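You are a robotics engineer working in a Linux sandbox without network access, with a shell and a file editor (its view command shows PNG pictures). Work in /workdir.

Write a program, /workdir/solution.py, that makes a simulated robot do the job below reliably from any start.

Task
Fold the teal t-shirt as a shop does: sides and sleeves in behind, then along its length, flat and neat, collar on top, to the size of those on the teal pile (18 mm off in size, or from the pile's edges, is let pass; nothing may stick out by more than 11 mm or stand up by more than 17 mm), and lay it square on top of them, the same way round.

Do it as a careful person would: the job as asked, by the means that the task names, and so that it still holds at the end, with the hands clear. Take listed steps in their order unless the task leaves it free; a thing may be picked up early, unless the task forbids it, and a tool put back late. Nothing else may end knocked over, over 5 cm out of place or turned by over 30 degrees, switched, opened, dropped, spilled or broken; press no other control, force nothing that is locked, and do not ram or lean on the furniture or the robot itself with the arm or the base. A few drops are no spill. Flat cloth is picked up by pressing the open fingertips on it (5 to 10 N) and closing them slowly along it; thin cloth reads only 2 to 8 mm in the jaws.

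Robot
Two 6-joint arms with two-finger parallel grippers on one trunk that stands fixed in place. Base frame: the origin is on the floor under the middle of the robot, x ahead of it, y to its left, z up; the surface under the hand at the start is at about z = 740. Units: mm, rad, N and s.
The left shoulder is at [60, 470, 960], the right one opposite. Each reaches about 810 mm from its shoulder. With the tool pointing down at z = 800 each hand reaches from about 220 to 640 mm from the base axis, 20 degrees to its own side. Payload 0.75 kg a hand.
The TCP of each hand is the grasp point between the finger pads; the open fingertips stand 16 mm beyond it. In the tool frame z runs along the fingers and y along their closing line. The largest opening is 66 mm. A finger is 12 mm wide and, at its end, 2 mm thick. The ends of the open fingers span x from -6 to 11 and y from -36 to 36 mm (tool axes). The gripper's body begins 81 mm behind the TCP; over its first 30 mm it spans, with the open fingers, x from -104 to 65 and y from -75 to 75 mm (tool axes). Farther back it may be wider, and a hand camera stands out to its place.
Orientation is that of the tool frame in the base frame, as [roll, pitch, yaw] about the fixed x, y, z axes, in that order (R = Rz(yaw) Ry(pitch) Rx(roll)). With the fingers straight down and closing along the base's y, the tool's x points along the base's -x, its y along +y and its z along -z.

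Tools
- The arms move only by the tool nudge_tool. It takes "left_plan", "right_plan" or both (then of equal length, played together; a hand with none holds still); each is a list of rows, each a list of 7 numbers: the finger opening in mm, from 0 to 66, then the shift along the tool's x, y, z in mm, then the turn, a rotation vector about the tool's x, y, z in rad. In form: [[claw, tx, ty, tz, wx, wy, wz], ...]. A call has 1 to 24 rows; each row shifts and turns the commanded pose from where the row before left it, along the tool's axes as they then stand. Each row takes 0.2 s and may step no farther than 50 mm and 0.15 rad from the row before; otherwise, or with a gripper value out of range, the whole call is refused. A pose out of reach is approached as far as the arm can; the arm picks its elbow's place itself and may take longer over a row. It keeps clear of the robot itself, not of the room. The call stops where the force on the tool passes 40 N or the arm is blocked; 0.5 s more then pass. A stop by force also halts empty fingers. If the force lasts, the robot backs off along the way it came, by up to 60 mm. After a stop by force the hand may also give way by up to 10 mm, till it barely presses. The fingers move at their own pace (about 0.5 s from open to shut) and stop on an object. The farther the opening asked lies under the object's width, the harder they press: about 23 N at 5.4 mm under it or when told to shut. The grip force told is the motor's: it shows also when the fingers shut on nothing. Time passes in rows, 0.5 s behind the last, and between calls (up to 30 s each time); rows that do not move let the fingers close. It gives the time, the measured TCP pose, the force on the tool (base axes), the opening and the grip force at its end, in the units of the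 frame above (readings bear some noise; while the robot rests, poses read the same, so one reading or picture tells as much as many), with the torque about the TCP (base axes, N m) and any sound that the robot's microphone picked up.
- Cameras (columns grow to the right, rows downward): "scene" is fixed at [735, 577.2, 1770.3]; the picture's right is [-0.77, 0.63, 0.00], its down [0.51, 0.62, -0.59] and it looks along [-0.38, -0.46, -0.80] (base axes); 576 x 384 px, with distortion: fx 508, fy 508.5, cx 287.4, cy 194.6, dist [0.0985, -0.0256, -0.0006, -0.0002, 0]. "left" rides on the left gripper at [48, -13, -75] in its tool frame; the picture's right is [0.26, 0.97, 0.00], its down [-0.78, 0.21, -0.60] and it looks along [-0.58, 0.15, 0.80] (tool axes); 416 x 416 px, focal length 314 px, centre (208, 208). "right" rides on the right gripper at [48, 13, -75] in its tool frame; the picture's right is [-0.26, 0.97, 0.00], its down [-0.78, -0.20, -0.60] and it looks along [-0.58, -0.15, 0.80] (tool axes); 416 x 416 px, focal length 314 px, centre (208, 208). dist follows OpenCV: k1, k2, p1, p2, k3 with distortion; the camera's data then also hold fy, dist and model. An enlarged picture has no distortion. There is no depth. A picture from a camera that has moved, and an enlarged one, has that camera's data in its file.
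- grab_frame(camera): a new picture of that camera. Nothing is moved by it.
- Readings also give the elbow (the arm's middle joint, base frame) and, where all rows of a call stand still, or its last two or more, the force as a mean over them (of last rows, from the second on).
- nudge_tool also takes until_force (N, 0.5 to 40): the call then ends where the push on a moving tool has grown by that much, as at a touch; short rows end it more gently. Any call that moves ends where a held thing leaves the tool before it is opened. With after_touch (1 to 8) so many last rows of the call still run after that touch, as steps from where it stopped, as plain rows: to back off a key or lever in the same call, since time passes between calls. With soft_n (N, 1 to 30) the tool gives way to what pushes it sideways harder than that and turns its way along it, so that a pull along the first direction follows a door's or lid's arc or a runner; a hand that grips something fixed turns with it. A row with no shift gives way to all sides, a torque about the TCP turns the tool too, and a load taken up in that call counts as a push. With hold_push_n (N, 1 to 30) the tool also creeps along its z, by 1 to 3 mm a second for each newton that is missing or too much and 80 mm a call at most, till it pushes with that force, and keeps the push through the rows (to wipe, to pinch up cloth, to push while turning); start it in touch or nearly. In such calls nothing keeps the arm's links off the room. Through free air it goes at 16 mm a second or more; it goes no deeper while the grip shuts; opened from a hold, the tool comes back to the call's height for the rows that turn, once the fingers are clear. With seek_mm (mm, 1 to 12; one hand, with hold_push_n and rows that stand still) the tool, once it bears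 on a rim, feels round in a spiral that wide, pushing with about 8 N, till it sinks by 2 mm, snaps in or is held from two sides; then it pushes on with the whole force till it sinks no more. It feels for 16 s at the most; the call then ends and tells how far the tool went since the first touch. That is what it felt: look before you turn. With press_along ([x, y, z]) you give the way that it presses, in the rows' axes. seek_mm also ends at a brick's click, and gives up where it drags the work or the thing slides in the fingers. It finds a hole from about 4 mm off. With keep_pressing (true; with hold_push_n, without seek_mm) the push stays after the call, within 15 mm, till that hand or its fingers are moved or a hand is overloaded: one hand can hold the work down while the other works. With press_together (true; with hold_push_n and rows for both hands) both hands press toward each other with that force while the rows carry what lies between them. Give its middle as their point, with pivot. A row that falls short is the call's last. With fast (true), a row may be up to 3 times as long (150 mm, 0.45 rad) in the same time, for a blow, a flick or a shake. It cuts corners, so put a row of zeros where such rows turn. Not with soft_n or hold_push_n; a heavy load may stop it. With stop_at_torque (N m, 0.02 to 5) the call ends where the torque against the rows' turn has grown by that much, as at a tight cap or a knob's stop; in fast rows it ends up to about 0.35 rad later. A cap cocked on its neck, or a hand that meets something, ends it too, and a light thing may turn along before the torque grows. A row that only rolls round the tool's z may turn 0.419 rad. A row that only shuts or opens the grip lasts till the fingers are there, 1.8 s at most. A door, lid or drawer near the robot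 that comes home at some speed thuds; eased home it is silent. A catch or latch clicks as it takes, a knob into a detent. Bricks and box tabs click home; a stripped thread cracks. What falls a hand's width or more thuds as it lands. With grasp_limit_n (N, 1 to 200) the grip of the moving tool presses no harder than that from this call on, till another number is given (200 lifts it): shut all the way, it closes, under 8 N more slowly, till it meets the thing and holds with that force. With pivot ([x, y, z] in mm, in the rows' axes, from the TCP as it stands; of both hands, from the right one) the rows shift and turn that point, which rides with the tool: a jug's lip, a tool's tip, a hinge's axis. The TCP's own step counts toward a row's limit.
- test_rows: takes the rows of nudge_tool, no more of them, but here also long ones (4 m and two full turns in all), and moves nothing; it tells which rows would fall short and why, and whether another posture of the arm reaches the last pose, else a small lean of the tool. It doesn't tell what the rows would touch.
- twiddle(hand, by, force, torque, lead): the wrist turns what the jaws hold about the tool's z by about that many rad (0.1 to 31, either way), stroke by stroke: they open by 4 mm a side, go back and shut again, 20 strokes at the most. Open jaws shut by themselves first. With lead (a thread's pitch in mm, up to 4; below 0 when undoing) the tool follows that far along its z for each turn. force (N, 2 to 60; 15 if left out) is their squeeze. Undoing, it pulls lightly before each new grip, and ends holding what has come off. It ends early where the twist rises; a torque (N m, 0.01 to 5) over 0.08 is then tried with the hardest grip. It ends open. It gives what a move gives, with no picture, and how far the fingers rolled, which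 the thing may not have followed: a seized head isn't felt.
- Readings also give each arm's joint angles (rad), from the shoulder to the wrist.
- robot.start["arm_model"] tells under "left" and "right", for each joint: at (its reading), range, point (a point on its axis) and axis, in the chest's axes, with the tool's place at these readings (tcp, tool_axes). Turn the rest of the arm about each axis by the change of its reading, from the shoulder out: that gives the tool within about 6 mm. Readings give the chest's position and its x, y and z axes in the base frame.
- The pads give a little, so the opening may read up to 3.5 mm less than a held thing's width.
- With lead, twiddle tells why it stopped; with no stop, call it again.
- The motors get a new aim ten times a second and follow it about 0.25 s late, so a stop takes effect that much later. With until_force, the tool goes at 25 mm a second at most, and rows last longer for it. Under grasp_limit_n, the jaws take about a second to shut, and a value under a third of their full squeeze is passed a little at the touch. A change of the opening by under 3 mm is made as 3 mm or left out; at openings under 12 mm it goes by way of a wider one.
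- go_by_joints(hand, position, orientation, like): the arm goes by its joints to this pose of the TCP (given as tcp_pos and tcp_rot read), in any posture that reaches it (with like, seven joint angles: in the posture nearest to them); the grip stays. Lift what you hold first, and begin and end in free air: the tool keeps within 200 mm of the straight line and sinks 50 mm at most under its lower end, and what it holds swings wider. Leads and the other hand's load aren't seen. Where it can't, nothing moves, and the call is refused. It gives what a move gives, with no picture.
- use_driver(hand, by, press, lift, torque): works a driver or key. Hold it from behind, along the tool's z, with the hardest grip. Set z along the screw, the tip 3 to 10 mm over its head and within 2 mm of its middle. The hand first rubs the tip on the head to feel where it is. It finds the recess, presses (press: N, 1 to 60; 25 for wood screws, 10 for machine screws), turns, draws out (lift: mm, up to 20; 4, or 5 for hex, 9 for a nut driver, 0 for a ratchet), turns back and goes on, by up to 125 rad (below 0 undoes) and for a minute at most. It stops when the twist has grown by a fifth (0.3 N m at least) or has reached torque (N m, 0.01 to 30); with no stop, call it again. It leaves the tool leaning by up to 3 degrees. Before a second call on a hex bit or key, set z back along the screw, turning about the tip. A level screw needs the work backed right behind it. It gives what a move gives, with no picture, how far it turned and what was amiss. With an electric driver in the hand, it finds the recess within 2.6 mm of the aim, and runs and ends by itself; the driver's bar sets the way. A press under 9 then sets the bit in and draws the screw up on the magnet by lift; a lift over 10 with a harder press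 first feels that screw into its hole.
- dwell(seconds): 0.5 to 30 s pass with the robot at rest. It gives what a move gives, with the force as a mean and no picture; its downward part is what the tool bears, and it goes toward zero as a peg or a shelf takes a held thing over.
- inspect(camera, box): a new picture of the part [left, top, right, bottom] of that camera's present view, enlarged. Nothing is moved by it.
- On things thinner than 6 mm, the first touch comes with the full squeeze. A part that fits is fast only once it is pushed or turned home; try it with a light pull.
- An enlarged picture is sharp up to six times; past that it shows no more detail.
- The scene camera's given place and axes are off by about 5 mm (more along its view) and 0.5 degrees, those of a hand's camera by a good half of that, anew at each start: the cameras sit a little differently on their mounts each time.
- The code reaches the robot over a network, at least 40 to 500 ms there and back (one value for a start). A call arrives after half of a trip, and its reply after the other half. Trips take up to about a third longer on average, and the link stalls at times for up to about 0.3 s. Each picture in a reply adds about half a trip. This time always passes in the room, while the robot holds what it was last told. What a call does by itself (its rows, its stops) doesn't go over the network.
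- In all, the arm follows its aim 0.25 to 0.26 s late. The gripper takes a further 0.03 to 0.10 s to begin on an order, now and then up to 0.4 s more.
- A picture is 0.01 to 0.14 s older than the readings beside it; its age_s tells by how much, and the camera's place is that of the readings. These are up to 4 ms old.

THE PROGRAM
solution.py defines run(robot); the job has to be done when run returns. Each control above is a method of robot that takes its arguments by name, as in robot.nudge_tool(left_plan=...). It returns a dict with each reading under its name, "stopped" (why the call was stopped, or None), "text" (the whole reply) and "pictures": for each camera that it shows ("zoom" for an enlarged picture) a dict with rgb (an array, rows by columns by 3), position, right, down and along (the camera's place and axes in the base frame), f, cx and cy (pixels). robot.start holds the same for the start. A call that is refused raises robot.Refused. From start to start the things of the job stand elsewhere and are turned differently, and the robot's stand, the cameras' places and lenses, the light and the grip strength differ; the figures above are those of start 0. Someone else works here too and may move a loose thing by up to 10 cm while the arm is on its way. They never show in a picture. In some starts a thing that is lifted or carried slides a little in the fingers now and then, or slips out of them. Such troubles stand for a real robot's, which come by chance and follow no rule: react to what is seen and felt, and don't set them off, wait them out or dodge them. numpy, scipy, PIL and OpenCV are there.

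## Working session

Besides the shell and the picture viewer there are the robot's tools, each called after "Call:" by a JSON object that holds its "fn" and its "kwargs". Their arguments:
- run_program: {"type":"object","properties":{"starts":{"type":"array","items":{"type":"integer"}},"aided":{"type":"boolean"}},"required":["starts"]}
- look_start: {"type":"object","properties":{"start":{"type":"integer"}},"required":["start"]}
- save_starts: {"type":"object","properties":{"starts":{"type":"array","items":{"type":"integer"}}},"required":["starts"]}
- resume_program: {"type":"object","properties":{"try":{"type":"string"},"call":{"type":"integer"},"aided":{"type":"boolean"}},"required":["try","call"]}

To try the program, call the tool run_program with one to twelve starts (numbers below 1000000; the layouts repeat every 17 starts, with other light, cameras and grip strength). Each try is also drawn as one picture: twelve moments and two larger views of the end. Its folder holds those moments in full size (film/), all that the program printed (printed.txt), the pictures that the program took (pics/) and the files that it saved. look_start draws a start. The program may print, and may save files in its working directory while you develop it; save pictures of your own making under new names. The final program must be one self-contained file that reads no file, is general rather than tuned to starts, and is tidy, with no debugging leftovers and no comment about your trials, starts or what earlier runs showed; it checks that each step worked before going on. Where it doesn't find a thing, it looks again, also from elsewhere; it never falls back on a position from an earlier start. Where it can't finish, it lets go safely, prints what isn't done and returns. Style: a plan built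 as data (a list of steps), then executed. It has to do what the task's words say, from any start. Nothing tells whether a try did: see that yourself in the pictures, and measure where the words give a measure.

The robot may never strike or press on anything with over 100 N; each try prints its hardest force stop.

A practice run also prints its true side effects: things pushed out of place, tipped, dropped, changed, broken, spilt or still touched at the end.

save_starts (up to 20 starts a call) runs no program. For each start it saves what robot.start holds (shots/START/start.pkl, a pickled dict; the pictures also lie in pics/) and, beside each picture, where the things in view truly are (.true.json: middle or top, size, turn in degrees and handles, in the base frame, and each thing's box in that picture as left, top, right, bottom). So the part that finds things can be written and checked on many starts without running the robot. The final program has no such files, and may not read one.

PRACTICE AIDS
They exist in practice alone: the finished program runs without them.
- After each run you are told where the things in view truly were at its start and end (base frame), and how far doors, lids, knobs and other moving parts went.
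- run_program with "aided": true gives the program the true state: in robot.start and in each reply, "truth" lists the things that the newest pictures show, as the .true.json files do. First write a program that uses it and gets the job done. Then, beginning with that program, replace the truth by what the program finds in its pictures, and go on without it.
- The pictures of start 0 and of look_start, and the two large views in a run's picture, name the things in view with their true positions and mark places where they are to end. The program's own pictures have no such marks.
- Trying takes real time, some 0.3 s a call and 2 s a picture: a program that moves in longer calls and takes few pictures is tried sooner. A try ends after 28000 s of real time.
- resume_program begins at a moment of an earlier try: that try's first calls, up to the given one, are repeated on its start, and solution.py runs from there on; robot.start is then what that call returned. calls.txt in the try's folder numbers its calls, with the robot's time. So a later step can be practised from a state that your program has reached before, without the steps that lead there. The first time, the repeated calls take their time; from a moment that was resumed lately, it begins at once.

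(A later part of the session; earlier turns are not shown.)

```bash
cd /workdir; cat d2/h_steps.py d2/e12.py
```

```text
def spread(a,robot,V):
    views=survey(a); draw(views,'m0.png'); MEM['pile']=pile_of(views[1::2])
    heap=max(Map(views[-6:]).pieces(),key=lambda p:middle_of(p)[1]); tip,out=tip_of(heap,way(1.57))
    a.move(left=look('left',[tip[0]-60,tip[1]+50,1020],tip),right=look('right',[380,-330,1100],[420,-100]))
    v=a.view('left'); tip,out=tip_of(shirt_in([v],tip),way(1.57))
    take(a,'left',tip,out,20)
    a.move(left=[a.aim('left',150)+pose([-20,-40,0]),hp('left',[350,-50,1200]),hp('left',[320,-110,1355])])
    a.move(left=[hp('left',[320,-110,1300]),hp('left',[340,60,1235]),hp('left',[380,220,1110]),hp('left',[400,390,960])],step=45,
           right=[a.aim('right')]*2+[look('right',[380,-250,1080],[400,-60]),look('right',[360,-130,1080],[380,-30])])
    v=a.view('right'); c=corners(robot); tip,out=tip_of(shirt_in([v],np.array([390,100])),way(-1.57)); draw([v],'m1.png',pts=c+[tip],box=BX)
    take(a,'right',tip,out,24)
    w=245; cy=115
    two=lambda x,z:dict(left=hp('left',[x,cy+w,z]),right=hp('right',[x,cy-w,z]))
    a.move(**path(dict(left=hp('left',[380,350,1080]),right=a.aim('right',150)),two(330,1190),two(280,1160),two(290,1110),two(420,1040),two(590,870)))
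    a.move(gaps={'right':OPEN},right=[a.aim('right'),a.aim('right'),a.aim('right',100)+pose([-30,0,0]),look('right',[350,-110,1130],[380,10])])
    v=a.view('right'); c=corners(robot); tip,out=tip_of(shirt_in([v],np.array([450,50])),way(np.pi+0.35)); draw([v],'m2.png',pts=c+[tip],box=BX)
    take(a,'right',tip,out,20)
    w=V['sleeves']/2; y0=V['y0']
    def both(x,h,w,tilt=0.3,yaw=1.57): return {k:fingers_at(k,np.array([x,y0+s*w]),h,-s*yaw,np.array([0,-s*tilt])) for k,s in SIDE.items()}
    a.move(**path(dict(left=hp('left',[500,280,1020],-0.9),right=a.aim('right',230)+pose([0,-80,0])),both(380,470,w-20),both(250,460,w)))
    a.move(**path(both(250,400,w),both(400,290,w),both(560,120,w),both(625,25,w)))
    release(a); views,c=overview(a,'m4.png',robot,-1)
    m=shirt_in(views,np.array([450,0])); tips={k:tip_of(m,unit([-1,s]))[0] for k,s in SIDE.items()}
    log('HEM',tips,np.linalg.norm(tips['left']-tips['right']))
    line=unit(tips['left']-tips['right']); inward=-across(line)
    spots={k:tips[k]+inward*V['hd']-s*line*14 for k,s in SIDE.items()}
    a.pinch(V['hw'],**{k:grip(k,spots[k],line,-s*1.57) for k,s in SIDE.items()})
    w=np.linalg.norm(spots['left']-spots['right'])/2+2; y0=0
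    a.move(**path(both(340,170,w-4),both(480,380,w),both(620,485,w),both(725,475,w)),rest=2)
    y0=4; ps=[both(665,425,w),both(570,360,w),both(470,280,w)]; y0=10; ps+=[both(370,175,w),both(295,80,w)]; y0=14
    a.move(**path(*ps,both(265,30,w)))
    a.move(step=25,**both(254,V['hemlow'],w,0.15))
    release(a,gap=V['hw']+14,shift={k:(-V['hw']/2,0) for k in HANDS})
    return overview(a,'m5.png',robot)[0]
class Pair:
    def __init__(s,a):
        s.q={h:a.where(h) for h in HANDS}; p={h:(q[:3]+FINGERTIP*axes(q)[:,2])[:2] for h,q in s.q.items()}
        s.c=(p['left']+p['right'])/2; s.D=np.linalg.norm(p['left']-p['right']); s.h=np.pi/2+wrap(angle_of(p['left']-p['right'])-np.pi/2); log('PAIR',s.c,s.D,s.h)
    def __call__(s,c,heading,height,lean=0.,along=(0.,0.),extra=3.,keep=0.):
        d=way(heading); n=-across(d)
        return {h:fingers_at(h,np.asarray(c,float)+d*sg*(s.D+extra)/2,height,s.q[h][5]+heading-s.h,n*lean-d*sg*al+keep*s.q[h][3:5]) for (h,sg),al in zip(SIDE.items(),along)}
def box_of(robot,state):
    p=robot.start['pictures']['scene']; d=at(state[:2],40)-p['position']; x,y=np.array([d@p['right'],d@p['down']])/(d@p['along'])*p['f']+[p['cx'],p['cy']]
    x,y=np.clip(x,80,495),np.clip(y,70,313); return [int(x-80),int(y-70),int(x+80),int(y+70)]
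def soft(f,*a,**k):
    try: f(*a,**k)
    except Trouble as e: log('SOFT',e)
def let_go(a,out,gap):
    k=[(0.3,0.3),(0.65,0.65),(1,1),(1,1)]
    soft(a.play,{h:[(a.command_for(h,a.aim(h)+pose([*out[h]*t,0])),gap*g) for g,t in k] for h in HANDS})
    a.move(**{h:[a.aim(h,40),a.aim(h,130)] for h in HANDS})
def firm(a,w,poses,deeper,push=7.,creep=None):
    for n in range(3):
        a.pinch(w,push,creep,**poses)
        poses={h:q+pose([*deeper[h],0]) for h,q in poses.items() if not a.holds(h)}
        log('GAPS',[a.reading[h+'_finger_gap'] for h in HANDS])
        if not poses: return
    raise Trouble('empty')
def axis_of(m,half):
    O=middle_of(m); u=np.array([0.,1.])
    for _ in range(2):
        F=[np.polyfit(*side_line(m,O,u,s,-half,half),1) for s in (1,-1)]; f=(F[0]+F[1])/2; O=O+across(u)*f[1]; u=way(angle_of(u)+np.arctan(f[0]))
    lo,hi=np.percentile((MAP[m]-O)@u,[0.15,99.5]); log('STRIP',O,u,F,lo,hi); return O+u*lo,u,hi-lo
def scoop(a,m,p,u,w,out,tilt,creep,far=1):
    n=-across(u)*far; edges=dict(zip(('right','left'),ends_on(m,p,n))); inward={h:-n*s for h,s in SIDE.items()}; poses={}
    for h,s in SIDE.items():
        xy=edges[h]+inward[h]*(w/2-out); yaw=angle_of(-s*u)
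        for lean in np.arange(0,0.71,0.05):
            poses[h]=fingers_at(h,xy,2.,yaw,way(yaw)*lean+inward[h]*tilt); q=pose(poses[h][:3],way(yaw)*lean+inward[h]*tilt,yaw)
            if reaches(h,q-pose([0,0,10])): break
    log('EDGES',edges); firm(a,w,poses,{h:inward[h]*6 for h in HANDS},8.,{h:inward[h]*creep for h in HANDS})
    return Pair(a),(edges['left']+edges['right'])/2
def shot(a,robot,name,c,top,hand='right',ang=None):
    v=a.view(hand); t=corners(robot)
    draw([v],name+'.png',top+16,zoom=3,box=np.array([*(c-180),*(c+180)]),pts=t,polys=[] if ang is None else [[c+spin(np.array(k)*[122,107.5],ang) for k in ((1,1),(1,-1),(-1,-1),(-1,1))]])
    cv2.imwrite(name+'z.png',robot.inspect(camera='scene',box=box_of(robot,c))['pictures']['zoom']['rgb'][...,::-1]); return v
def peek(robot,name):
    cv2.imwrite(name+'.png',robot.grab_frame(camera='scene')['pictures']['scene']['rgb'][40:,60:460,::-1]); corners(robot)
def zoom(robot,name,p,half=(85,70),truth=True):
    c=robot.start['pictures']['scene'] if 'scene' in robot.start.get('pictures',{}) else dict(position=np.array([735,577.2,1770.3]),right=np.array([-.77,.63,0]),down=np.array([.51,.62,-.59]),along=np.array([-.38,-.46,-.8]),f=508,cx=287,cy=194)
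    d=np.asarray(p,float)-c['position']; x,y=np.array([d@c['right'],d@c['down']])/(d@c['along'])*c['f']+[c['cx'],c['cy']]
    x,y=np.clip(x,half[0],575-half[0]),np.clip(y,half[1],383-half[1]); r=robot.inspect(camera='scene',box=[int(x-half[0]),int(y-half[1]),int(x+half[0]),int(y+half[1])])
    cv2.imwrite(name+'.png',r['pictures']['zoom']['rgb'][...,::-1]); t=shirt_of(r)
    if t: log('  TRUTH',name,t['own_corners'],t['neck'],t['top_z'])
def top_shot(a,robot,name,c,top,ang,hand='left'):
    o=OTHER[hand]; a.move(**{hand:[a.aim(hand,60),above(hand,c,1230.)],o:[a.aim(o,60),hp(o,[380,SIDE[o]*300,1080])]})
    v=a.view(hand); draw([v],name+'.png',top+16,zoom=3,box=np.array([*(c-180),*(c+180)]),polys=[[c+spin(np.array(k)*[122,107.5],ang) for k in ((1,1),(1,-1),(-1,-1),(-1,1))]])
    zoom(robot,name+'z',at(c,top+20),(70,58)); return v
def spread(a,robot,V):
    views=survey(a); draw(views,'m0.png'); MEM['pile']=pile_of(views[1::2])
    heap=max(Map(views[-6:]).pieces(),key=lambda p:middle_of(p)[1]); tip,out=tip_of(heap,way(1.57))
    a.move(left=look('left',[tip[0]-60,tip[1]+50,1020],tip),right=look('right',[380,-330,1100],[420,-100]))
    v=a.view('left'); tip,out=tip_of(shirt_in([v],tip),way(1.57))
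    take(a,'left',tip,out,20)
    a.move(left=[a.aim('left',150)+pose([-20,-40,0]),hp('left',[350,-50,1200]),hp('left',[320,-110,1355])])
    a.move(left=[hp('left',[320,-110,1300]),hp('left',[340,60,1235]),hp('left',[380,220,1110]),hp('left',[400,390,960])],step=45,
           right=[a.aim('right')]*2+[look('right',[380,-250,1080],[400,-60]),look('right',[360,-130,1080],[380,-30])])
    v=a.view('right'); c=corners(robot); tip,out=tip_of(shirt_in([v],np.array([390,100])),way(-1.57)); draw([v],'m1.png',pts=c+[tip],box=BX)
    take(a,'right',tip,out,24)
    w=245; cy=115
    two=lambda x,z:dict(left=hp('left',[x,cy+w,z]),right=hp('right',[x,cy-w,z]))
    a.move(**path(dict(left=hp('left',[380,350,1080]),right=a.aim('right',150)),two(330,1190),two(280,1160),two(290,1110),two(420,1040),two(590,870)))
    a.move(gaps={'right':OPEN},right=[a.aim('right'),a.aim('right'),a.aim('right',100)+pose([-30,0,0]),look('right',[350,-110,1130],[380,10])])
    v=a.view('right'); c=corners(robot); tip,out=tip_of(shirt_in([v],np.array([450,50])),way(np.pi+0.35)); draw([v],'m2.png',pts=c+[tip],box=BX)
    take(a,'right',tip,out,20)
    w=V['sleeves']/2; y0=V['y0']
    def both(x,h,w,tilt=0.3,yaw=1.57): return {k:fingers_at(k,np.array([x,y0+s*w]),h,-s*yaw,np.array([0,-s*tilt])) for k,s in SIDE.items()}
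    a.move(**path(dict(left=hp('left',[500,280,1020],-0.9),right=a.aim('right',230)+pose([0,-80,0])),both(380,470,w-20),both(250,460,w)))
    a.move(**path(both(250,400,w),both(400,290,w),both(560,120,w),both(625,25,w)))
    release(a); views,c=overview(a,'m4.png',robot,-1)
    m=shirt_in(views,np.array([450,0])); tips={k:tip_of(m,unit([-1,s]))[0] for k,s in SIDE.items()}
    log('HEM',tips,np.linalg.norm(tips['left']-tips['right']))
    line=unit(tips['left']-tips['right']); inward=-across(line)
    spots={k:tips[k]+inward*V['hd']-s*line*14 for k,s in SIDE.items()}
    a.pinch(V['hw'],**{k:grip(k,spots[k],line,-s*1.57) for k,s in SIDE.items()})
    w=np.linalg.norm(spots['left']-spots['right'])/2+2; y0=0
    a.move(**path(both(340,170,w-4),both(480,380,w),both(620,485,w),both(725,475,w)),rest=2)
    y0=4; ps=[both(665,425,w),both(570,360,w),both(470,280,w)]; y0=10; ps+=[both(370,175,w),both(295,80,w)]; y0=14
    a.move(**path(*ps,both(265,30,w)))
    a.move(step=25,**both(254,V['hemlow'],w,0.15))
    release(a,gap=V['hw']+14,shift={k:(-V['hw']/2,0) for k in HANDS})
    return overview(a,'m5.png',robot)[0]
class Pair:
    def __init__(s,a):
        s.q={h:a.where(h) for h in HANDS}; p={h:(q[:3]+FINGERTIP*axes(q)[:,2])[:2] for h,q in s.q.items()}
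        s.c=(p['left']+p['right'])/2; s.D=np.linalg.norm(p['left']-p['right']); s.h=np.pi/2+wrap(angle_of(p['left']-p['right'])-np.pi/2); log('PAIR',s.c,s.D,s.h)
    def __call__(s,c,heading,height,lean=0.,along=(0.,0.),extra=3.,keep=0.):
        d=way(heading); n=-across(d)
        return {h:fingers_at(h,np.asarray(c,float)+d*sg*(s.D+extra)/2,height,s.q[h][5]+heading-s.h,n*lean-d*sg*al+keep*s.q[h][3:5]) for (h,sg),al in zip(SIDE.items(),along)}
def box_of(robot,state):
    p=robot.start['pictures']['scene']; d=at(state[:2],40)-p['position']; x,y=np.array([d@p['right'],d@p['down']])/(d@p['along'])*p['f']+[p['cx'],p['cy']]
    x,y=np.clip(x,80,495),np.clip(y,70,313); return [int(x-80),int(y-70),int(x+80),int(y+70)]
def soft(f,*a,**k):
    try: f(*a,**k)
    except Trouble as e: log('SOFT',e)
def let_go(a,out,gap):
    k=[(0.3,0.3),(0.65,0.65),(1,1),(1,1)]
    soft(a.play,{h:[(a.command_for(h,a.aim(h)+pose([*out[h]*t,0])),gap*g) for g,t in k] for h in HANDS})
    a.move(**{h:[a.aim(h,40),a.aim(h,130)] for h in HANDS})
def firm(a,w,poses,deeper,push=7.,creep=None):
    for n in range(3):
        a.pinch(w,push,creep,**poses)
        poses={h:q+pose([*deeper[h],0]) for h,q in poses.items() if not a.holds(h)}
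        log('GAPS',[a.reading[h+'_finger_gap'] for h in HANDS])
        if not poses: return
    raise Trouble('empty')
def sides(a,robot,V,views):
    m=shirt_in(views,np.array([450,0])); O,u,W0=frame_of(m); W=V['W']; w=V['sw']; log('FRAME',O,u,W0)
    p,q=ends_on(m,O-across(u)*107,u); log('LINE',p,q)
    a.move(right=look('right',[480,-330,1100],[600,-100]))
    firm(a,w,dict(left=grip('left',p+u*V['end'],u,0.)),dict(left=u*8)); firm(a,w,dict(right=grip('right',q-u*(V['end']+3),u,0.)),dict(right=-u*8))
    P=Pair(a); X=V['X']+w/2; Y=V['Y']; H=np.pi/2
    a.move(**path(P(P.c+[3,10],P.h,70,keep=1),P(P.c+[5,45],P.h-0.3,180,keep=0.5),P((490,0),H+0.77,300),P((590,Y-25),H+0.3,385),P((X+368,Y),H+0.1,372)),rest=3)
    lean,wipe=V['rel'][0]
    a.move(step=38,**path(*[P((X+dx,Y),H+0.03*(h>280),h,lean,(0,-0.3*(dx<200))) for dx,h in ((338,290),(278,240),(197,165),(152,125),(90,70),(48,35))]))
    soft(a.move,step=25,**path(P((X+18,Y),H,16,lean,(0,-.3)),P((X,Y),H,V['low'],lean,(0,-.3)))); soft(a.settle,**P((X,Y),H,V['low'],lean,(0,-.3)))
    let_go(a,dict.fromkeys(HANDS,np.array([-wipe,0.])),w+4)
    views,c=overview(a,'f0.png',robot,1,Y); m=shirt_in(views,np.array([450,Y]))
    O=np.array([X,Y]); u=np.array([0.,1.]); f=np.polyfit(*side_line(m,O,u,1,-170,170),1); O=O+across(u)*f[1]; u=way(angle_of(u)+np.arctan(f[0])); n=-across(u)
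    p,q=ends_on(m,O+n*W,u); log('LINE',O,u,p,q,np.median(side_line(m,O,u,-1,20,170)[1]))
    firm(a,w,dict(left=grip('left',q-u*V['end'],u,-1.57),right=grip('right',p+u*(V['end']+3),u,1.57)),dict(left=-u*8,right=u*8))
    P=Pair(a); lean,wipe=V['rel'][1]; H=angle_of(u); c=O+n*W+u*((P.c-O)@u); at_=lambda dx,h,l=0.:P(c+n*(dx+V['back']),H,h,l)
    a.move(step=35,**path(at_(-10,45),at_(-50,105),at_(-110,155),at_(-165,V['apex'])),rest=2)
    soft(a.move,step=28,**path(*[at_(dx,h,-lean) for dx,h in ((-135,138),(-92,85),(-50,42),(-14,17),(0,V['low']))])); soft(a.settle,**at_(0,V['low'],-lean))
    let_go(a,dict.fromkeys(HANDS,n*wipe),w+4)
    return overview(a,'f1.png',robot,-1,Y)[0]
def axis_of(m,half):
    O=middle_of(m); u=np.array([0.,1.])
    for _ in range(2):
        F=[np.polyfit(*side_line(m,O,u,s,-half,half),1) for s in (1,-1)]; f=(F[0]+F[1])/2; O=O+across(u)*f[1]; u=way(angle_of(u)+np.arctan(f[0]))
    lo,hi=np.percentile((MAP[m]-O)@u,[0.15,99.5]); log('STRIP',O,u,F,lo,hi); return O+u*lo,u,hi-lo
def scoop(a,m,p,u,w,out,tilt,creep,far=1):
    n=-across(u)*far; edges=dict(zip(('right','left'),ends_on(m,p,n))); inward={h:-n*s for h,s in SIDE.items()}; poses={}
    for h,s in SIDE.items():
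        xy=edges[h]+inward[h]*(w/2-out); yaw=angle_of(-s*u)
        for lean in np.arange(0,0.71,0.05):
            poses[h]=fingers_at(h,xy,2.,yaw,way(yaw)*lean+inward[h]*tilt); q=pose(poses[h][:3],way(yaw)*lean+inward[h]*tilt,yaw)
            if reaches(h,q-pose([0,0,10])): break
    log('EDGES',edges); firm(a,w,poses,{h:inward[h]*6 for h in HANDS},8.,{h:inward[h]*creep for h in HANDS})
    return Pair(a),(edges['left']+edges['right'])/2
def shot(a,robot,name,c,top,hand='right',ang=None):
    v=a.view(hand); t=corners(robot)
    draw([v],name+'.png',top+16,zoom=3,box=np.array([*(c-180),*(c+180)]),pts=t,polys=[] if ang is None else [[c+spin(np.array(k)*[122,107.5],ang) for k in ((1,1),(1,-1),(-1,-1),(-1,1))]])
    cv2.imwrite(name+'z.png',robot.inspect(camera='scene',box=box_of(robot,c))['pictures']['zoom']['rgb'][...,::-1]); return v
def peek(robot,name):
    cv2.imwrite(name+'.png',robot.grab_frame(camera='scene')['pictures']['scene']['rgb'][40:,60:460,::-1]); corners(robot)
def length(a,robot,V,views):
    m=shirt_in(views,np.array([400,V['Y']])); T,u,L=axis_of(m,170); H=angle_of(-across(u)); ye=V['ye']; w=V['lw']
    line=lambda y:T+u*(y-T[1])/u[1]; hf=V['hf']
    if not hf:
        t=V['t']; P,c=scoop(a,m,T+u*(L-t),u,*V['sc']); y=c[1]; go=lambda y,h,k=0.:P(line(y),H,h,along=(.14,.14),keep=k)
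        a.move(step=38,**path(go(y-20,55,.7),go(y-90,t,.3),go(ye-12,t+18)),rest=2)
        soft(a.move,step=28,**path(go(ye+22,t-15),go(ye+t*.6,t*.45),go(ye+t-5,10)))
        let_go(a,{h:way(H)*s*V['sc'][3] for h,s in SIDE.items()},V['sc'][0]); peek(robot,'k0')
    P,c=scoop(a,m,T+u*V['sh'],u,*V['sc'],V['far']); H+=np.pi*(V['far']<0); y=c[1]; Lp=L-V['sh']; go=lambda y,h,k=0.:P(line(y),H,h,along=(.14,.14),keep=k)
    if hf:
        off={350:160,400:80,450:0}[hf]; y0=ye-off-25; z=hf+Lp-429
        a.move(**path(go(y+15,60,.8),go(y+30,200,.4),go(y0,z)),rest=2); peek(robot,'k0')
        a.move(step=40,**path(go(ye+max(off,35)+10,min(z,Lp-22)),go(ye+150+off*.35,285)))
    else: a.move(**path(go(y+25,60,.8),go(y+100,210,.4),go(ye+110,290),go(ye+175,262)))
    F=ye+226; r=238-V['sh']; a.move(step=35,**path(go(F+18,r+2)),rest=1); peek(robot,'k1')
    soft(a.move,step=28,**path(go(F-25,r-12),go(F-r*.5,r*.62),go(F-r+18,48),go(F-r,V['llow']))); soft(a.settle,**go(F-r,V['llow']))
    let_go(a,{h:way(H)*s*V['sc'][3] for h,s in SIDE.items()},V['sc'][0]); c=line(ye+107)
    a.move(left=[a.aim('left',60),above('left',c,1230.)],right=[a.aim('right',60),hp('right',[380,-260,1080])])
    return shot(a,robot,'g0',c,0.,'left',-np.pi/2),c
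def transfer(a,robot,V,v,c):
    m=min(Map([v],12.).pieces(),key=lambda p:np.linalg.norm(middle_of(p)-c)); T,u,L=axis_of(m,60); edge=MAP[m][:,1].min()
    a.move(left=hp('left',[380,250,1050],-1.))
    pc,pu=MEM['pile']; home,_=see_pile(a,robot,np.array([*pc,angle_of(pu)]),name='p0.png'); MEM['home']=home
    state=slide(a,robot,home,np.array([400,edge-135,0.]),np.array([0.4,0.8,70]),0.2,36.,'pf'); top=41.
    a.move(left=hp('left',[440,150,950],-1.2),right=hp('right',[320,-120,950],1.2))
    P,c=scoop(a,m,T+u*V['th'],u,*V['tc']); pu=way(state[2]); H=np.pi/2+state[2]; r=L-V['th']; end=state[:2]+pu*(L/2-V['th']); al=(.2,.14)
    log('TARGET',state,L,end)
    a.move(step=35,**path(P(P.c+u*10,P.h,50,keep=1),P(P.c+u*50,P.h,150,keep=.6),P(P.c+u*40,P.h+.25,r+35,along=al,keep=.3)))
    x=end-pu*(r+V['short']); a.move(step=35,**path(P((P.c+x)/2,(P.h+H)/2,top+r+30,along=al),P(x,H,top+r+12,along=al)),rest=3); peek(robot,'k2')
    soft(a.move,step=28,**path(*[P(end-pu*dx,H,top+h,along=al) for dx,h in ((r*.85,r*.88),(r*.45,r*.56),(20,48),(0,V['plow']))])); soft(a.settle,**P(end,H,top+V['plow'],along=al))
    let_go(a,{h:way(H)*s*V['tc'][3] for h,s in SIDE.items()},V['tc'][0])
    a.move(left=[a.aim('left',60)+pose([0,80,0]),hp('left',[380,250,1050])],right=[a.aim('right',100),above('right',state[:2])])
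    shot(a,robot,'g1',state[:2],top,'right',state[2]); slabs(robot)
    slide(a,robot,state,home,np.array([1,1,120]),0.45,50.,'pr',2,22); corners(robot)
def run(robot):
    a=Arms(robot); t=shirt_of(robot.start); L=layout(t); MEM['L']=L
    order=[0,1,2,4,5,6,7,9,11,13,15,16]; n=order.index(L); far=-1 if n%3==1 or n in (3,5) else 1
    V=dict(y0={7:15,11:25,5:-25,6:-25,15:-40}.get(L,0),sleeves=450,hw=32.,hd=17,hemlow=-3,W=(196,202)[n%2],sw=34.,end=17,X=272,far=far,Y=125 if far>0 else 50,low=(6,10)[n//2%2],back=(0,-6)[n%2],apex=(172,185)[n//3%2],
           rel=((0.25,14),((0.,14),(0.3,14))[n//6]),ye=0 if far>0 else -50,lw=38.,hf=(350,0,400,350,0,400,450,0,350,400,0,450)[n],t=(105,125)[n%2],sh=52,
           sc=((38.,13,0.1,14),(38.,6,0.,6))[n//2%2],llow=(8,16)[n//4%2],th=(52,60)[n//3%2],tc=((44.,12,0.14,17),(50.,14,0.22,20),(44.,12,0.,8))[n%3],short=(25,5)[n//2%2],plow=(2,8)[n%2])
    log('layout',L,V)
    try: transfer(a,robot,V,*length(a,robot,V,sides(a,robot,V,spread(a,robot,V))))
    except Trouble as e: print('trouble',e)
```

```bash
cd /workdir; cat sim/cl.py sim/lib.py; ls sim runs; cat mock.py /tmp/m/t.py g.py r.py mk.sh
```

```text
"""surrogate cloth: mm, s, unit mass per vertex; table z=0; material coords (s from hem, y)"""
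import os; os.environ['OMP_NUM_THREADS']=os.environ['OPENBLAS_NUM_THREADS']='1'
import numpy as np,cv2,scipy.sparse as sp
from scipy.spatial import Delaunay,cKDTree
from scipy.spatial.transform import Rotation as Rot
cv2.setNumThreads(1)
HALF=[(0,0),(0,175),(283,175),(280,226),(358,272),(412,215),(440,150),(479,55),(467,30),(465,0)]
POLY=np.array(HALF+[(s,-y) for s,y in HALF[-2:0:-1]],float); G=9810.; DT=1e-3; TH=3.5
def mesh(h):
    P=[a+(b-a)*k/n for a,b in zip(POLY,np.roll(POLY,-1,0)) for n in [max(1,round(np.linalg.norm(b-a)/h))] for k in range(n)]
    nb=len(P); c=POLY.astype('f4')
    for j in range(-20,21):
        for i in range(40):
            p=((i+.5*(j%2))*h,j*h*.866)
            if cv2.pointPolygonTest(c,p,True)>.5*h: P.append(p)
    P=np.array(P)
    for it in range(6):
        T=Delaunay(P).simplices; T=T[[cv2.pointPolygonTest(c,tuple(P[t].mean(0)),True)>1 for t in T]]
        E=np.unique(np.sort(np.vstack([T[:,[0,1]],T[:,[1,2]],T[:,[2,0]]]),1),axis=0)
        if it<5:
            A=sp.coo_matrix((np.ones(len(E)),E.T),(len(P),)*2); A=(A+A.T).tocsr(); P[nb:]=((A@P)/np.array(A.sum(1)))[nb:]
    return P,T,E
def dot(a,b): return a[0]*b[0]+a[1]*b[1]+a[2]*b[2]
def cross(a,b): return np.array([a[1]*b[2]-a[2]*b[1],a[2]*b[0]-a[0]*b[2],a[0]*b[1]-a[1]*b[0]])
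class Cloth:
    def __init__(s,h=20.,lb=12.,mu=.8,mc=.6,damp=3.,seed=0):
        P,T,E=mesh(h); s.P,s.T,s.E=P,T,E; n=s.n=len(P); s.h,s.mu,s.mc,s.damp=h,mu,mc,damp
        s.rest=np.linalg.norm(P[E[:,0]]-P[E[:,1]],axis=1); m=len(E)
        s.D=sp.csr_matrix((np.tile([1.,-1.],m),E.ravel(),np.arange(m+1)*2),(m,n)); s.DT=s.D.T.tocsr()
        opp={}
        for t in T:
            for k in range(3): opp.setdefault(tuple(sorted((t[k],t[(k+1)%3]))),[]).append(t[(k+2)%3])
        I,V=[],[]; cr=lambda a,b:abs(a[0]*b[1]-a[1]*b[0]); cot=lambda a,b:a@b/cr(a,b)
        for (a,b),o in opp.items():
            if len(o)==2:
                c,d=o; e=P[b]-P[a]; c1,c2,c3,c4=cot(e,P[c]-P[a]),cot(e,P[d]-P[a]),cot(-e,P[c]-P[b]),cot(-e,P[d]-P[b])
                I+=[a,b,c,d]; V+=list(np.array([c3+c4,c1+c2,-c1-c3,-c2-c4])/np.sqrt((cr(e,P[c]-P[a])+cr(e,P[d]-P[a]))/2))
        K=sp.csr_matrix((V,I,np.arange(len(I)//4+1)*4),(len(I)//4,n)); s.Q=(K.T@K).tocsr()*(G*lb**3/(h*h*.866))*1.2
        s.far=np.linalg.norm(P[:,None]-P[T].mean(1)[None],axis=2)>1.25*h
        s.x=np.column_stack([P,np.full(n,TH/2)])+np.random.default_rng(seed).normal(0,.05,(n,3)); s.v=np.zeros((n,3)); s.t=0
        s.key=np.zeros(0,int); s.side=np.zeros(0); s.slip=np.zeros((3,0)); s.box=None; s.grips={}; s.pull=0; s.frames=[]
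    def contacts(s):
        x,T=s.x,s.T; X=x.T; pr=cKDTree(x).sparse_distance_matrix(cKDTree(x[T].mean(1)),s.h*.62+5,output_type='ndarray'); i,t=pr['i'],pr['j']
        k=s.far[i,t]; i,t=i[k],t[k]; A=X[:,T[:,0]]; e1=X[:,T[:,1]]-A; e2=X[:,T[:,2]]-A; N=cross(e1,e2); a2=dot(N,N); g1=cross(e2,N)/a2; g2=cross(N,e1)/a2; N/=np.sqrt(a2)
        r=X[:,i]-A[:,t]; b1,b2,d=dot(r,g1[:,t]),dot(r,g2[:,t]),dot(r,N[:,t]); B=np.array([1-b1-b2,b1,b2]); lo=B.min(0)
        k=(lo>-.2)&(np.abs(d)<TH+5); key=i[k]*len(T)+t[k]; o=np.argsort(key); k=np.flatnonzero(k)[o]; key=key[o]; i,t,B,d,lo=i[k],t[k],B[:,k],d[k],lo[k]
        side=np.sign(d); slip=np.zeros((3,len(i)))
        if len(s.key):
            j=np.minimum(np.searchsorted(s.key,key),len(s.key)-1); old=s.key[j]==key; keep=old&(np.abs(d)<2.5)&(lo>0); side[keep]=s.side[j[keep]]; slip[:,old]=s.slip[:,j[old]]
        s.key,s.side,s.slip=key,side,slip; s.N=N[:,t]*side; s.w=np.clip(1+lo*5,0,1)
        s.C=sp.csr_matrix((np.vstack([np.ones(len(i)),-B]).T.ravel(),np.column_stack([i,T[t]]).ravel(),np.arange(len(i)+1)*4),(len(i),s.n)); s.CT=s.C.T
    def step(s,held,at):
        x,v=s.x,s.v; y=x+v*.0004; d=s.D@y; l=np.sqrt(np.einsum('ij,ij->i',d,d)); e=l-s.rest
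        f=s.DT@(d*(np.where(e>0,-2.2e5*e,-5e4*e)/l)[:,None])-s.Q@(x+v*.01); f[:,2]-=G
        if len(s.key):
            r=(s.C@x).T; u=(s.C@v).T; un=dot(u,s.N); pen=TH-dot(r,s.N); fn=np.maximum(np.minimum(pen,2.5)*4e4-un*40,0)*(pen>0)*s.w
            u=u-un*s.N; s.slip+=u*DT; ft=s.slip*3e4+u*30; k=np.minimum(1,s.mc*fn/(np.sqrt(dot(ft,ft))+1e-6)); s.slip*=k
            f+=s.CT@np.ascontiguousarray((s.N*fn-ft*k).T)
        v=v*(1-s.damp*DT)+f*DT; y=x+v*DT
        pen=np.maximum(TH/2-y[:,2],0); mv=v[:,:2]*DT; y[:,2]+=pen; y[:,:2]-=mv*np.minimum(1,s.mu*pen/(np.hypot(mv[:,0],mv[:,1])+1e-9))[:,None]
        if s.box is not None:
            c,hf,rr=s.box; q=y-c; o=np.sign(q)*np.maximum(np.abs(q)-(hf-rr),0); dd=np.linalg.norm(o,axis=1)+1e-9; k=np.flatnonzero(dd<rr+TH/2)
            N=o[k]/dd[k,None]; pen=(rr+TH/2-dd[k])[:,None]; mv=(y-x)[k]; mv-=N*(mv*N).sum(1)[:,None]; cor=N*pen-mv*np.minimum(1,s.mu*pen/(np.linalg.norm(mv,axis=1)[:,None]+1e-9)); y[k]+=cor; s.pull=-cor.sum(0)/DT**2/G/s.n
        if len(held): y[held]=at
        s.v=(y-x)/DT; s.x=y; s.t+=1
    def grab(s,name,p,R,w=34.,layers=1,only=None):
        """p fingertip point, R hand frame (column 1 = closing line)"""
        cl=R[:,1]*[1,1,0]; cl/=np.linalg.norm(cl); rd=np.cross(cl,[0,0,1.]); q=s.x-[*p[:2],0]; a,b=q@cl,q@rd
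        ok=np.ones(s.n,bool) if only is None else only; cand=list(np.flatnonzero((np.hypot(a,b)<s.h*.9)&ok)); idx=[]
        for _ in range(layers):
            if not cand: break
            k=max(cand,key=lambda k:s.x[k,2]); same=np.linalg.norm(s.P-s.P[k],axis=1)<s.h*1.9; cand=[c for c in cand if not same[c]]
            dd=np.where(same&ok,np.hypot(a/(w/2),b/11),9); idx+=[j for j in np.argsort(dd)[:4 if w>40 else 3]]
        idx=np.array(idx); z=s.x[idx,2]; base=max(z.min()-8,TH/2); to=np.array([*p[:2],0])+np.outer(np.clip(a[idx],-3,3),cl)+np.outer(b[idx],rd); to[:,2]=base+np.maximum(w/2-np.abs(a[idx]),0)*.8+(z-z.min())*.3
        p=np.array([*p[:2],base]); s.grips[name]=dict(idx=idx,loc=(s.x[idx]-p)@R,to=(to-p)@R,p=p,R=R)
    def place(s,name,uv,p,R):
        idx=np.argsort(np.linalg.norm(s.P-uv,axis=1))[:3]; c=s.x[idx].mean(0); s.grips[name]=dict(idx=idx,loc=(s.x[idx]-c)@R,p=c,R=R)
    def go(s,sec,**to):
        """to[name]=(p,R) or p"""
        n=max(1,int(sec/DT/10)); gs=list(s.grips.items()); held=np.concatenate([g['idx'] for _,g in gs]) if gs else []
        ends={k:(g['p'],g['R'],g['loc'],*((to[k] if isinstance(to[k],tuple) else (to[k],g['R'])) if k in to else (g['p'],g['R'])),g.pop('to',g['loc'])) for k,g in gs}
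        def where(f):
            out=[]
            for k,g in gs:
                p0,R0,l0,p1,R1,l1=ends[k]; g['p']=p0+(np.array(p1,float)-p0)*f; g['R']=Rot.from_rotvec(Rot.from_matrix(R1@R0.T).as_rotvec()*f).as_matrix()@R0; g['loc']=l0+(l1-l0)*f
                out.append(g['p']+g['loc']@g['R'].T)
            return np.vstack(out) if out else np.zeros((0,3))
        a=where(0)
        for i in range(n):
            b=where((i+1)/n); s.contacts()
            for j in range(10): s.step(held,a+(b-a)*(j+1)/10)
            a=b
    def path(s,ways,speed=190.):
        for to in ways:
            d=max(np.linalg.norm(np.array(q[0] if isinstance(q,tuple) else q)-s.grips[k]['p']) for k,q in to.items())
            r=max([Rot.from_matrix(q[1]@s.grips[k]['R'].T).magnitude() for k,q in to.items() if isinstance(q,tuple)]+[0])
            s.go(max(d/speed,r/(speed/100),.1),**to)
    def drop(s,*names,sec=.5):
        for k in names or list(s.grips): s.grips.pop(k)
        s.go(sec)
    def pt(s,uv): return s.x[np.argmin(np.linalg.norm(s.P-uv,axis=1))].round()
    def snap(s,text='',el=90,az=0,c=None,size=260,scale=.48):
        x=s.x-(np.array([*((s.x[:,:2].min(0)+s.x[:,:2].max(0))/2),0]) if c is None else c); e,a=np.radians([el,az])
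        eye=np.array([-np.cos(e)*np.cos(a),-np.cos(e)*np.sin(a),np.sin(e)]); rt=np.array([np.sin(a),-np.cos(a),0]); up=np.cross(eye,rt)
        if el<80: x=x-[0,0,s.x[:,2].max()/2]
        uv=np.column_stack([x@rt,-x@up])*scale*2+size; im=np.full((size*2,size*2,3),(50,75,110),'u1'); T=s.T; N=np.cross(x[T[:,1]]-x[T[:,0]],x[T[:,2]]-x[T[:,0]]); N/=np.linalg.norm(N,axis=1)[:,None]
        li=eye*.8+rt*.4+up*.45; sl=np.abs(s.P[T].mean(1)[:,1]); dep=x@eye; zb=np.full(im.shape[:2],-1e9)
        for k,t in enumerate(T):
            p=uv[t]; lo=np.clip(p.min(0).astype(int),0,size*2); hi=np.clip(p.max(0).astype(int)+1,0,size*2); M=np.vstack([p.T,np.ones(3)])
            if abs(np.linalg.det(M))<1e-3: continue
            Y,X=np.mgrid[lo[1]:hi[1],lo[0]:hi[0]]; b=np.stack([X,Y,X*0+1],-1)@np.linalg.inv(M).T; z=b@dep[t]; ok=(b.min(-1)>-.01)&(z>zb[Y,X]); zb[Y[ok],X[ok]]=z[ok]
            col=np.array([130,190,70] if N[k]@eye>0 else [200,150,90])+(np.array([0,0,90]) if sl[k]>175 else 0); im[Y[ok],X[ok]]=np.clip(col*(.35+.75*abs(N[k]@li)),0,255)
        im[(np.abs(cv2.Laplacian(np.maximum(zb,-999),-1))>2.5)]//=2
        for g in s.grips.values(): q=g['p']-(s.x[0]-x[0]); cv2.circle(im,(int(q@rt*scale*2+size),int(-q@up*scale*2+size)),6,(0,0,255),-1)
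        im=cv2.resize(im,(size,size),interpolation=cv2.INTER_AREA); lo,hi=s.x.min(0),s.x.max(0)
        cv2.putText(im,text,(2,11),0,.4,(0,255,255)); cv2.putText(im,f'x{lo[0]:.0f}..{hi[0]:.0f} y{lo[1]:.0f}..{hi[1]:.0f} z{hi[2]:.0f}',(2,size-4),0,.38,(255,255,255)); s.frames.append(im)
def frame(yaw=0.,lean=(0.,0.)): return Rot.from_rotvec([lean[1],-lean[0],0]).as_matrix()@Rot.from_rotvec([0,0,yaw]).as_matrix()
def sheet(rows,name='/tmp/a.png'):
    rows=[np.hstack(r) for r in rows]; W=max(r.shape[1] for r in rows); cv2.imwrite(name,np.vstack([np.pad(r,((0,0),(0,W-r.shape[1]),(0,0))) for r in rows]))
def pmap(f,args):
    from multiprocessing import Pool
    with Pool(2) as p: return p.map(f,args,1)
S={'L':1,'R':-1}
from cl import *
A=np.array
def bend(t,at,r,top):
    """t along the sheet; returns (position, height) of a fold with its nose at 'at'"""
    e=t-(at-r); a=np.clip(e/r,0,np.pi); rest=np.maximum(e-np.pi*r,0)
    return np.where(e<0,t,at-r+r*np.sin(a)-rest),np.where(e<0,0,r*(1-np.cos(a))+(top-2*r)*np.clip(rest/30,0,1))
def flat(down=True,**k):
    c=Cloth(**k)
    if down: c.x[:,0]=684-c.P[:,0]
    else: c.x[:,0]+=225
    return c
def strip(down=True,half=104,**k):
    c=flat(down,**k); y=c.P[:,1]; r=8.
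    for s,top in ((1,8),(-1,14)):
        m=y*s>0; p,z=bend(y[m]*s,half,r,top); c.x[m,1]=p*s; c.x[m,2]=TH/2+z
    if not down: c.x[:,2]=16+TH-c.x[:,2]
    c.go(.6); return c
def stats(c,name=''):
    x=c.x; lo,hi=x.min(0),x.max(0); a,b=np.percentile(x[:,:2],[4,96],axis=0)
    return f'{name} L{hi[0]-lo[0]:.0f} W{hi[1]-lo[1]:.0f} z{hi[2]:.0f}'
def flip(c,below=62,y=82,w=36,layers=1,high=70,roll=np.pi,lean=.85,chest=243,speed=170,snap=False,x0=205,low=22,gone=.45,l2=1.):
    xs=x0+below; R=lambda s,f:frame(s*(-1.57+roll*min(f/gone,1)),(-.2+.65*f,-s*(lean+(l2-lean)*f)))
    for h,s in S.items(): c.grab(h,[xs,s*y],R(s,0),w,layers,np.abs(c.P[:,1])<92 if below<36 else None)
    c.go(.3); D=2*(chest-below)-28; ways=[]
    for f,z in ((.03,.45),(.12,.8),(.25,.97),(.45,1),(.65,.95),(.85,.65),(1,0)):
        ways.append({h:(A([xs+D*f,s*y,low+(high-low)*z]),R(s,f)) for h,s in S.items()})
    c.path(ways[:4],speed)
    if snap: c.snap('mid',30,130,scale=.6)
    c.path(ways[4:],speed); c.go(.2); c.drop()
def over(c,src,dst,high,w=32,roll=np.pi,lean=.75,low=14,speed=190,layers=1,gone=.6,prof=((.05,.45),(.2,.85),(.45,1),(.7,.85),(.9,.45),(1,0)),close=0.,order=None):
    """src,dst: {hand:(x,y)}; flips about x by rolling the tool, which points along +x"""
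    R=lambda s,f:frame(close-s*roll*(min(f/gone,1)-.5)+(s*np.pi/2 if roll else 0)*0,(lean,0))
    R=lambda s,f:frame(close-s*roll*min(f/gone,1),(lean,0))
    for h in src: c.grab(h,src[h],R(S[h],0),w,layers)
    c.go(.3)
    for hs in order or [list(src)]:
        c.path([{h:(A([*(A(src[h])+(A(dst[h])-A(src[h]))*f),low+(high-low)*z]),R(S[h],f)) for h in hs} for f,z in prof],speed); c.go(.2); c.drop(*hs,sec=.4)
def edges(c):
    x=c.x; out=[]
    for s in (1,-1): out.append([round(float((x[np.abs(x[:,0]-X)<14,1]*s).max())) for X in (665,570,470,370,265)])
    return out
def nose(c,y,w=44,layers=1,inside=8,yaw=1.57):
    x0=c.x[:,0].min(); s_=np.median(c.P[c.x[:,0]<x0+4,0])
    for h,s in S.items():
        idx=[]
        for yy in (y,2*104-12-y)[:layers]: idx+=list(np.argsort(np.hypot((c.P[:,0]-s_-inside)/1.5,c.P[:,1]-s*yy))[:3])
        idx=A(idx); p=A([x0+12,s*y,10.]); R=frame(yaw); to=c.x[idx]-p; to[:,0]=np.clip(to[:,0],-3,3); to[:,1]=np.clip(to[:,1],-12,12); to[:,2]=np.maximum(22-np.abs(c.P[idx,0]-s_-inside),0)*.8+np.repeat([3,0][:layers],3)
        c.grips[h]=dict(idx=idx,loc=(c.x[idx]-p)@R,to=to@R,p=p,R=R)
    c.go(.3); return x0
def report(c):
    x=c.x; hem=x[c.P[:,0]<1]; col=x[c.P[:,0]>470]; return f'n{x[:,0].min():.0f} h{hem[:,0].mean():.0f} c{col[:,0].mean():.0f}'
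runs:
002_start4
003_start0
004_start0
005_start0
005_start1
005_start15
005_start4
005_start6
005_start7
006_start0
006_start11
006_start13
006_start2
006_start8
006_start9
007_start0
007_start11
007_start13
007_start9
008_start0
008_start11
008_start13
008_start2
008_start8
008_start9
009_start0
009_start13
009_start4
009_start7
009_start9
010_start0
011_start13
012_start0
012_start1
012_start11
012_start13
012_start15
012_start16
012_start2
012_start4
012_start5
012_start6
012_start7
012_start9
013_start0
013_start1
013_start11
013_start13
013_start15
013_start16
013_start3
013_start4
013_start5
013_start6
013_start7
013_start9
014_start0
014_start1
014_start11
014_start13
014_start15
014_start16
014_start3
014_start4
014_start5
014_start6
014_start7
014_start9
015_start0
015_start1
015_start11
015_start13
015_start15
015_start16
015_start2
015_start4
015_start5
015_start6
015_start7
015_start9
016_start0

sim:
cl.py
lib.py
t1.py
t2.py
t3.py
t4.py
t5.py
t6.py
"""kinematic dry run: checks row limits and reach"""
import sys, pickle, numpy as np, importlib, os
from scipy.spatial.transform import Rotation as Rot
np.set_printoptions(suppress=True,precision=2,linewidth=200)
class Mock:
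    class Refused(Exception): pass
    def __init__(s,start,sol,truths):
        s.start=pickle.load(open(f'/workdir/shots/{start}/start.pkl','rb')); s.sol=sol; s.truths=truths; s.t=0
        import json,glob
        tr=[]
        for f in glob.glob(f'/workdir/shots/{start}/pics/*.true.json'):
            j=json.load(open(f)); tr+= j if isinstance(j,list) else j.get('things',[])
        s.start['truth']=tr
        s.p={h:(np.array(s.start[h+'_tcp_pos'],float),Rot.from_euler('xyz',s.start[h+'_tcp_rot']).as_matrix()) for h in ('left','right')}; s.g={'left':66,'right':66}; s.j={}
    def reading(s):
        r={'time_s':round(s.t,1),'stopped':None,'text':'','pictures':{}}
        for h,(p,R) in s.p.items():
            r[h+'_tcp_pos']=list(p); r[h+'_tcp_rot']=list(Rot.from_matrix(R).as_euler('xyz')); r[h+'_ft_force']=[0,0,0]; r[h+'_finger_gap']=max(2.7,s.g[h])
        return r
    def nudge_tool(s,left_plan=None,right_plan=None,**kw):
        for h,pl in (('left',left_plan),('right',right_plan)):
            if pl is None: continue
            assert 1<=len(pl)<=24; n=len(pl)
            for r in pl:
                assert np.linalg.norm(r[1:4])<=50 and np.linalg.norm(r[4:])<=0.15 and 0<=r[0]<=66,r
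                p,R=s.p[h]; s.p[h]=(p+R@r[1:4],R@Rot.from_rotvec(r[4:]).as_matrix()); s.g[h]=r[0]
                q=s.sol.pose_of(h,*s.p[h]); j=s.sol.joints(h,q)
                if j is None or j[2]<0.3 or j[1]>1.2217 or abs(j[5])>3.05 or j[4]>2.19 or abs(j[3])>3.05: print('  UNREACH t',round(s.t,1),h,q.round(2),None if j is None else j.round(2))
                elif h in s.j and np.abs(j-s.j[h]).max()>0.5: print('  JUMP t',round(s.t,1),h,q.round(2),s.j[h].round(2),j.round(2))
                if j is not None: s.j[h]=j
        s.t+=0.2*n+0.7; r=s.reading()
        if 'hold_push_n' in kw:
            h='left' if left_plan else 'right'; s.p[h]=(s.p[h][0]-[0,0,10],s.p[h][1])
        return r
    def inspect(s,camera,box): return {'pictures':{'zoom':{'rgb':np.zeros((9,9,3),'u1')}}}
    def grab_frame(s,camera):
        if camera=='scene': return {'truth':[dict(name='teal t-shirt',centre=[0,0,0])],'pictures':{'scene':{'rgb':np.zeros((384,576,3),'u1')}}}
        p,R=s.p[camera]; c,A=s.sol.CAMERA[camera]; u,_,v=np.linalg.svd(A); C=R@u@v
        return {'pictures':{camera:dict(rgb=np.zeros((416,416,3),'u1')+100,position=p+R@c,right=C[:,0],down=C[:,1],along=C[:,2],f=314.5,cx=208,cy=208)}}
import sys; sys.path.insert(0,'/workdir')
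import solution as S, mock, os, numpy as np
X,Y=S.MAP[...,0],S.MAP[...,1]
HOME={2:(415,-638,-.42),0:(518,-534,-.14),1:(455,-520,.55),3:(415,-638,-.42),4:(391,-682,.52),5:(423,-674,-.23),6:(375,-698,.3),7:(401,-412,-.25),9:(509,-528,-.1),11:(449,-387,-.42),13:(455,-571,-.35),15:(532,-600,.5),16:(495,-508,.54)}
tip0=S.tip_of
for st in map(int,sys.argv[1].split(',')):
    if os.path.exists('log.txt'): os.remove('log.txt')
    flat=(X>236)&(X<706-abs(Y-12)*0.25)&(abs(Y-12)<169)
    tips=[((534,273),(0.2,1)),((534,273),(0.2,1)),((370,-30),(-.3,-1)),((370,10),(-1,-.2)),((300,169),(0,0)),((300,-169),(0,0))]
    S.tip_of=lambda m,t:(lambda x:(np.array(x[0],float),S.unit(x[1])))(tips.pop(0)) if tips else tip0(m,t)
    cur=[flat]
    def draw(v,name=None,*a,box=None,**k):
        if name in('f0.png','f1.png'):
            y=(box[1]+box[3])/2; cur[0]=(X>272)&(X<(548 if name=='f0.png' else 478))&(Y<y+240)&(Y>y-239+abs(X-383)*0.25)
        if name=='g0.png': cur[0]=(X>272)&(X<482)&(Y<(box[1]+box[3])/2+119)&(Y>(box[1]+box[3])/2-119+abs(X-383)*0.1)
    S.draw=draw; S.Map.pieces=lambda s,*a:cur; h=HOME[st]; S.pile_of=lambda v:(np.array(h[:2],float),S.way(h[2]))
    def see(a,robot,near,*k,**kw): a.move(gaps=dict(right=66.),right=S.above('right',near[:2])); return near,240
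    S.see_pile=see
    S.corners=lambda r:[np.array(p,float) for p in ((235,-150),(235,150),(565,250),(565,-250),(670,0))]
    m=mock.Mock(st,S,None); print(st); S.run(m); print(m.t); os.system('grep PUSH log.txt')
import sys,cv2,numpy as np,os
run=sys.argv[1]; starts=sys.argv[2].split(','); names=sys.argv[3].split(','); H=int(sys.argv[4]) if len(sys.argv)>4 else 300
rows=[]
for s in starts:
    row=[]
    for n in names:
        im=cv2.imread(f'/workdir/runs/{run}_start{s}/{n}.png')
        if im is None: continue
        if im.shape[:2]==(420,760): im=im[70:390,90:500]
        im=cv2.resize(im,(im.shape[1]*H//im.shape[0],H),interpolation=cv2.INTER_AREA); cv2.putText(im,f'{s} {n}',(3,12),0,0.45,(0,255,255)); row.append(im)
    if row: rows.append(np.hstack(row))
cols=int(sys.argv[5]) if len(sys.argv)>5 else 1
W=max(r.shape[1] for r in rows); rows=[np.pad(r,((0,0),(0,W-r.shape[1]),(0,0))) for r in rows]
while len(rows)%cols: rows.append(rows[0]*0)
cv2.imwrite('/tmp/a.png',np.vstack([np.hstack(rows[k:k+cols]) for k in range(0,len(rows),cols)]))
"""r.py RUNDIR:CALL ... -> d2/z_resume.py ; with one arg and no call lists moves"""
import sys,pickle,base64,zlib
def load(f):
    out=[]
    with open(f,'rb') as h:
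        while True:
            try: out.append(pickle.load(h))
            except EOFError: return out
if __name__=='__main__':
    res=[]
    for a in sys.argv[1:]:
        d,c=a.split(':'); t=[float(l.split()[1]) for l in open(f'runs/{d}/calls.txt') if l.split()[0]==c][0]
        st=[s for s in load(f'runs/{d}/states.pkl') if s['t']<=t+0.05][-1]; print(d,c,t,st['t']); res.append(st)
    open('d2/z_resume.py','w').write("import base64,zlib\nRESUME+=pickle.loads(zlib.decompress(base64.b64decode(%r)))\n"%base64.b64encode(zlib.compress(pickle.dumps(res))))
#!/bin/bash
cd /workdir; cat "$@" > solution.py; python3 -m py_compile solution.py && date
```

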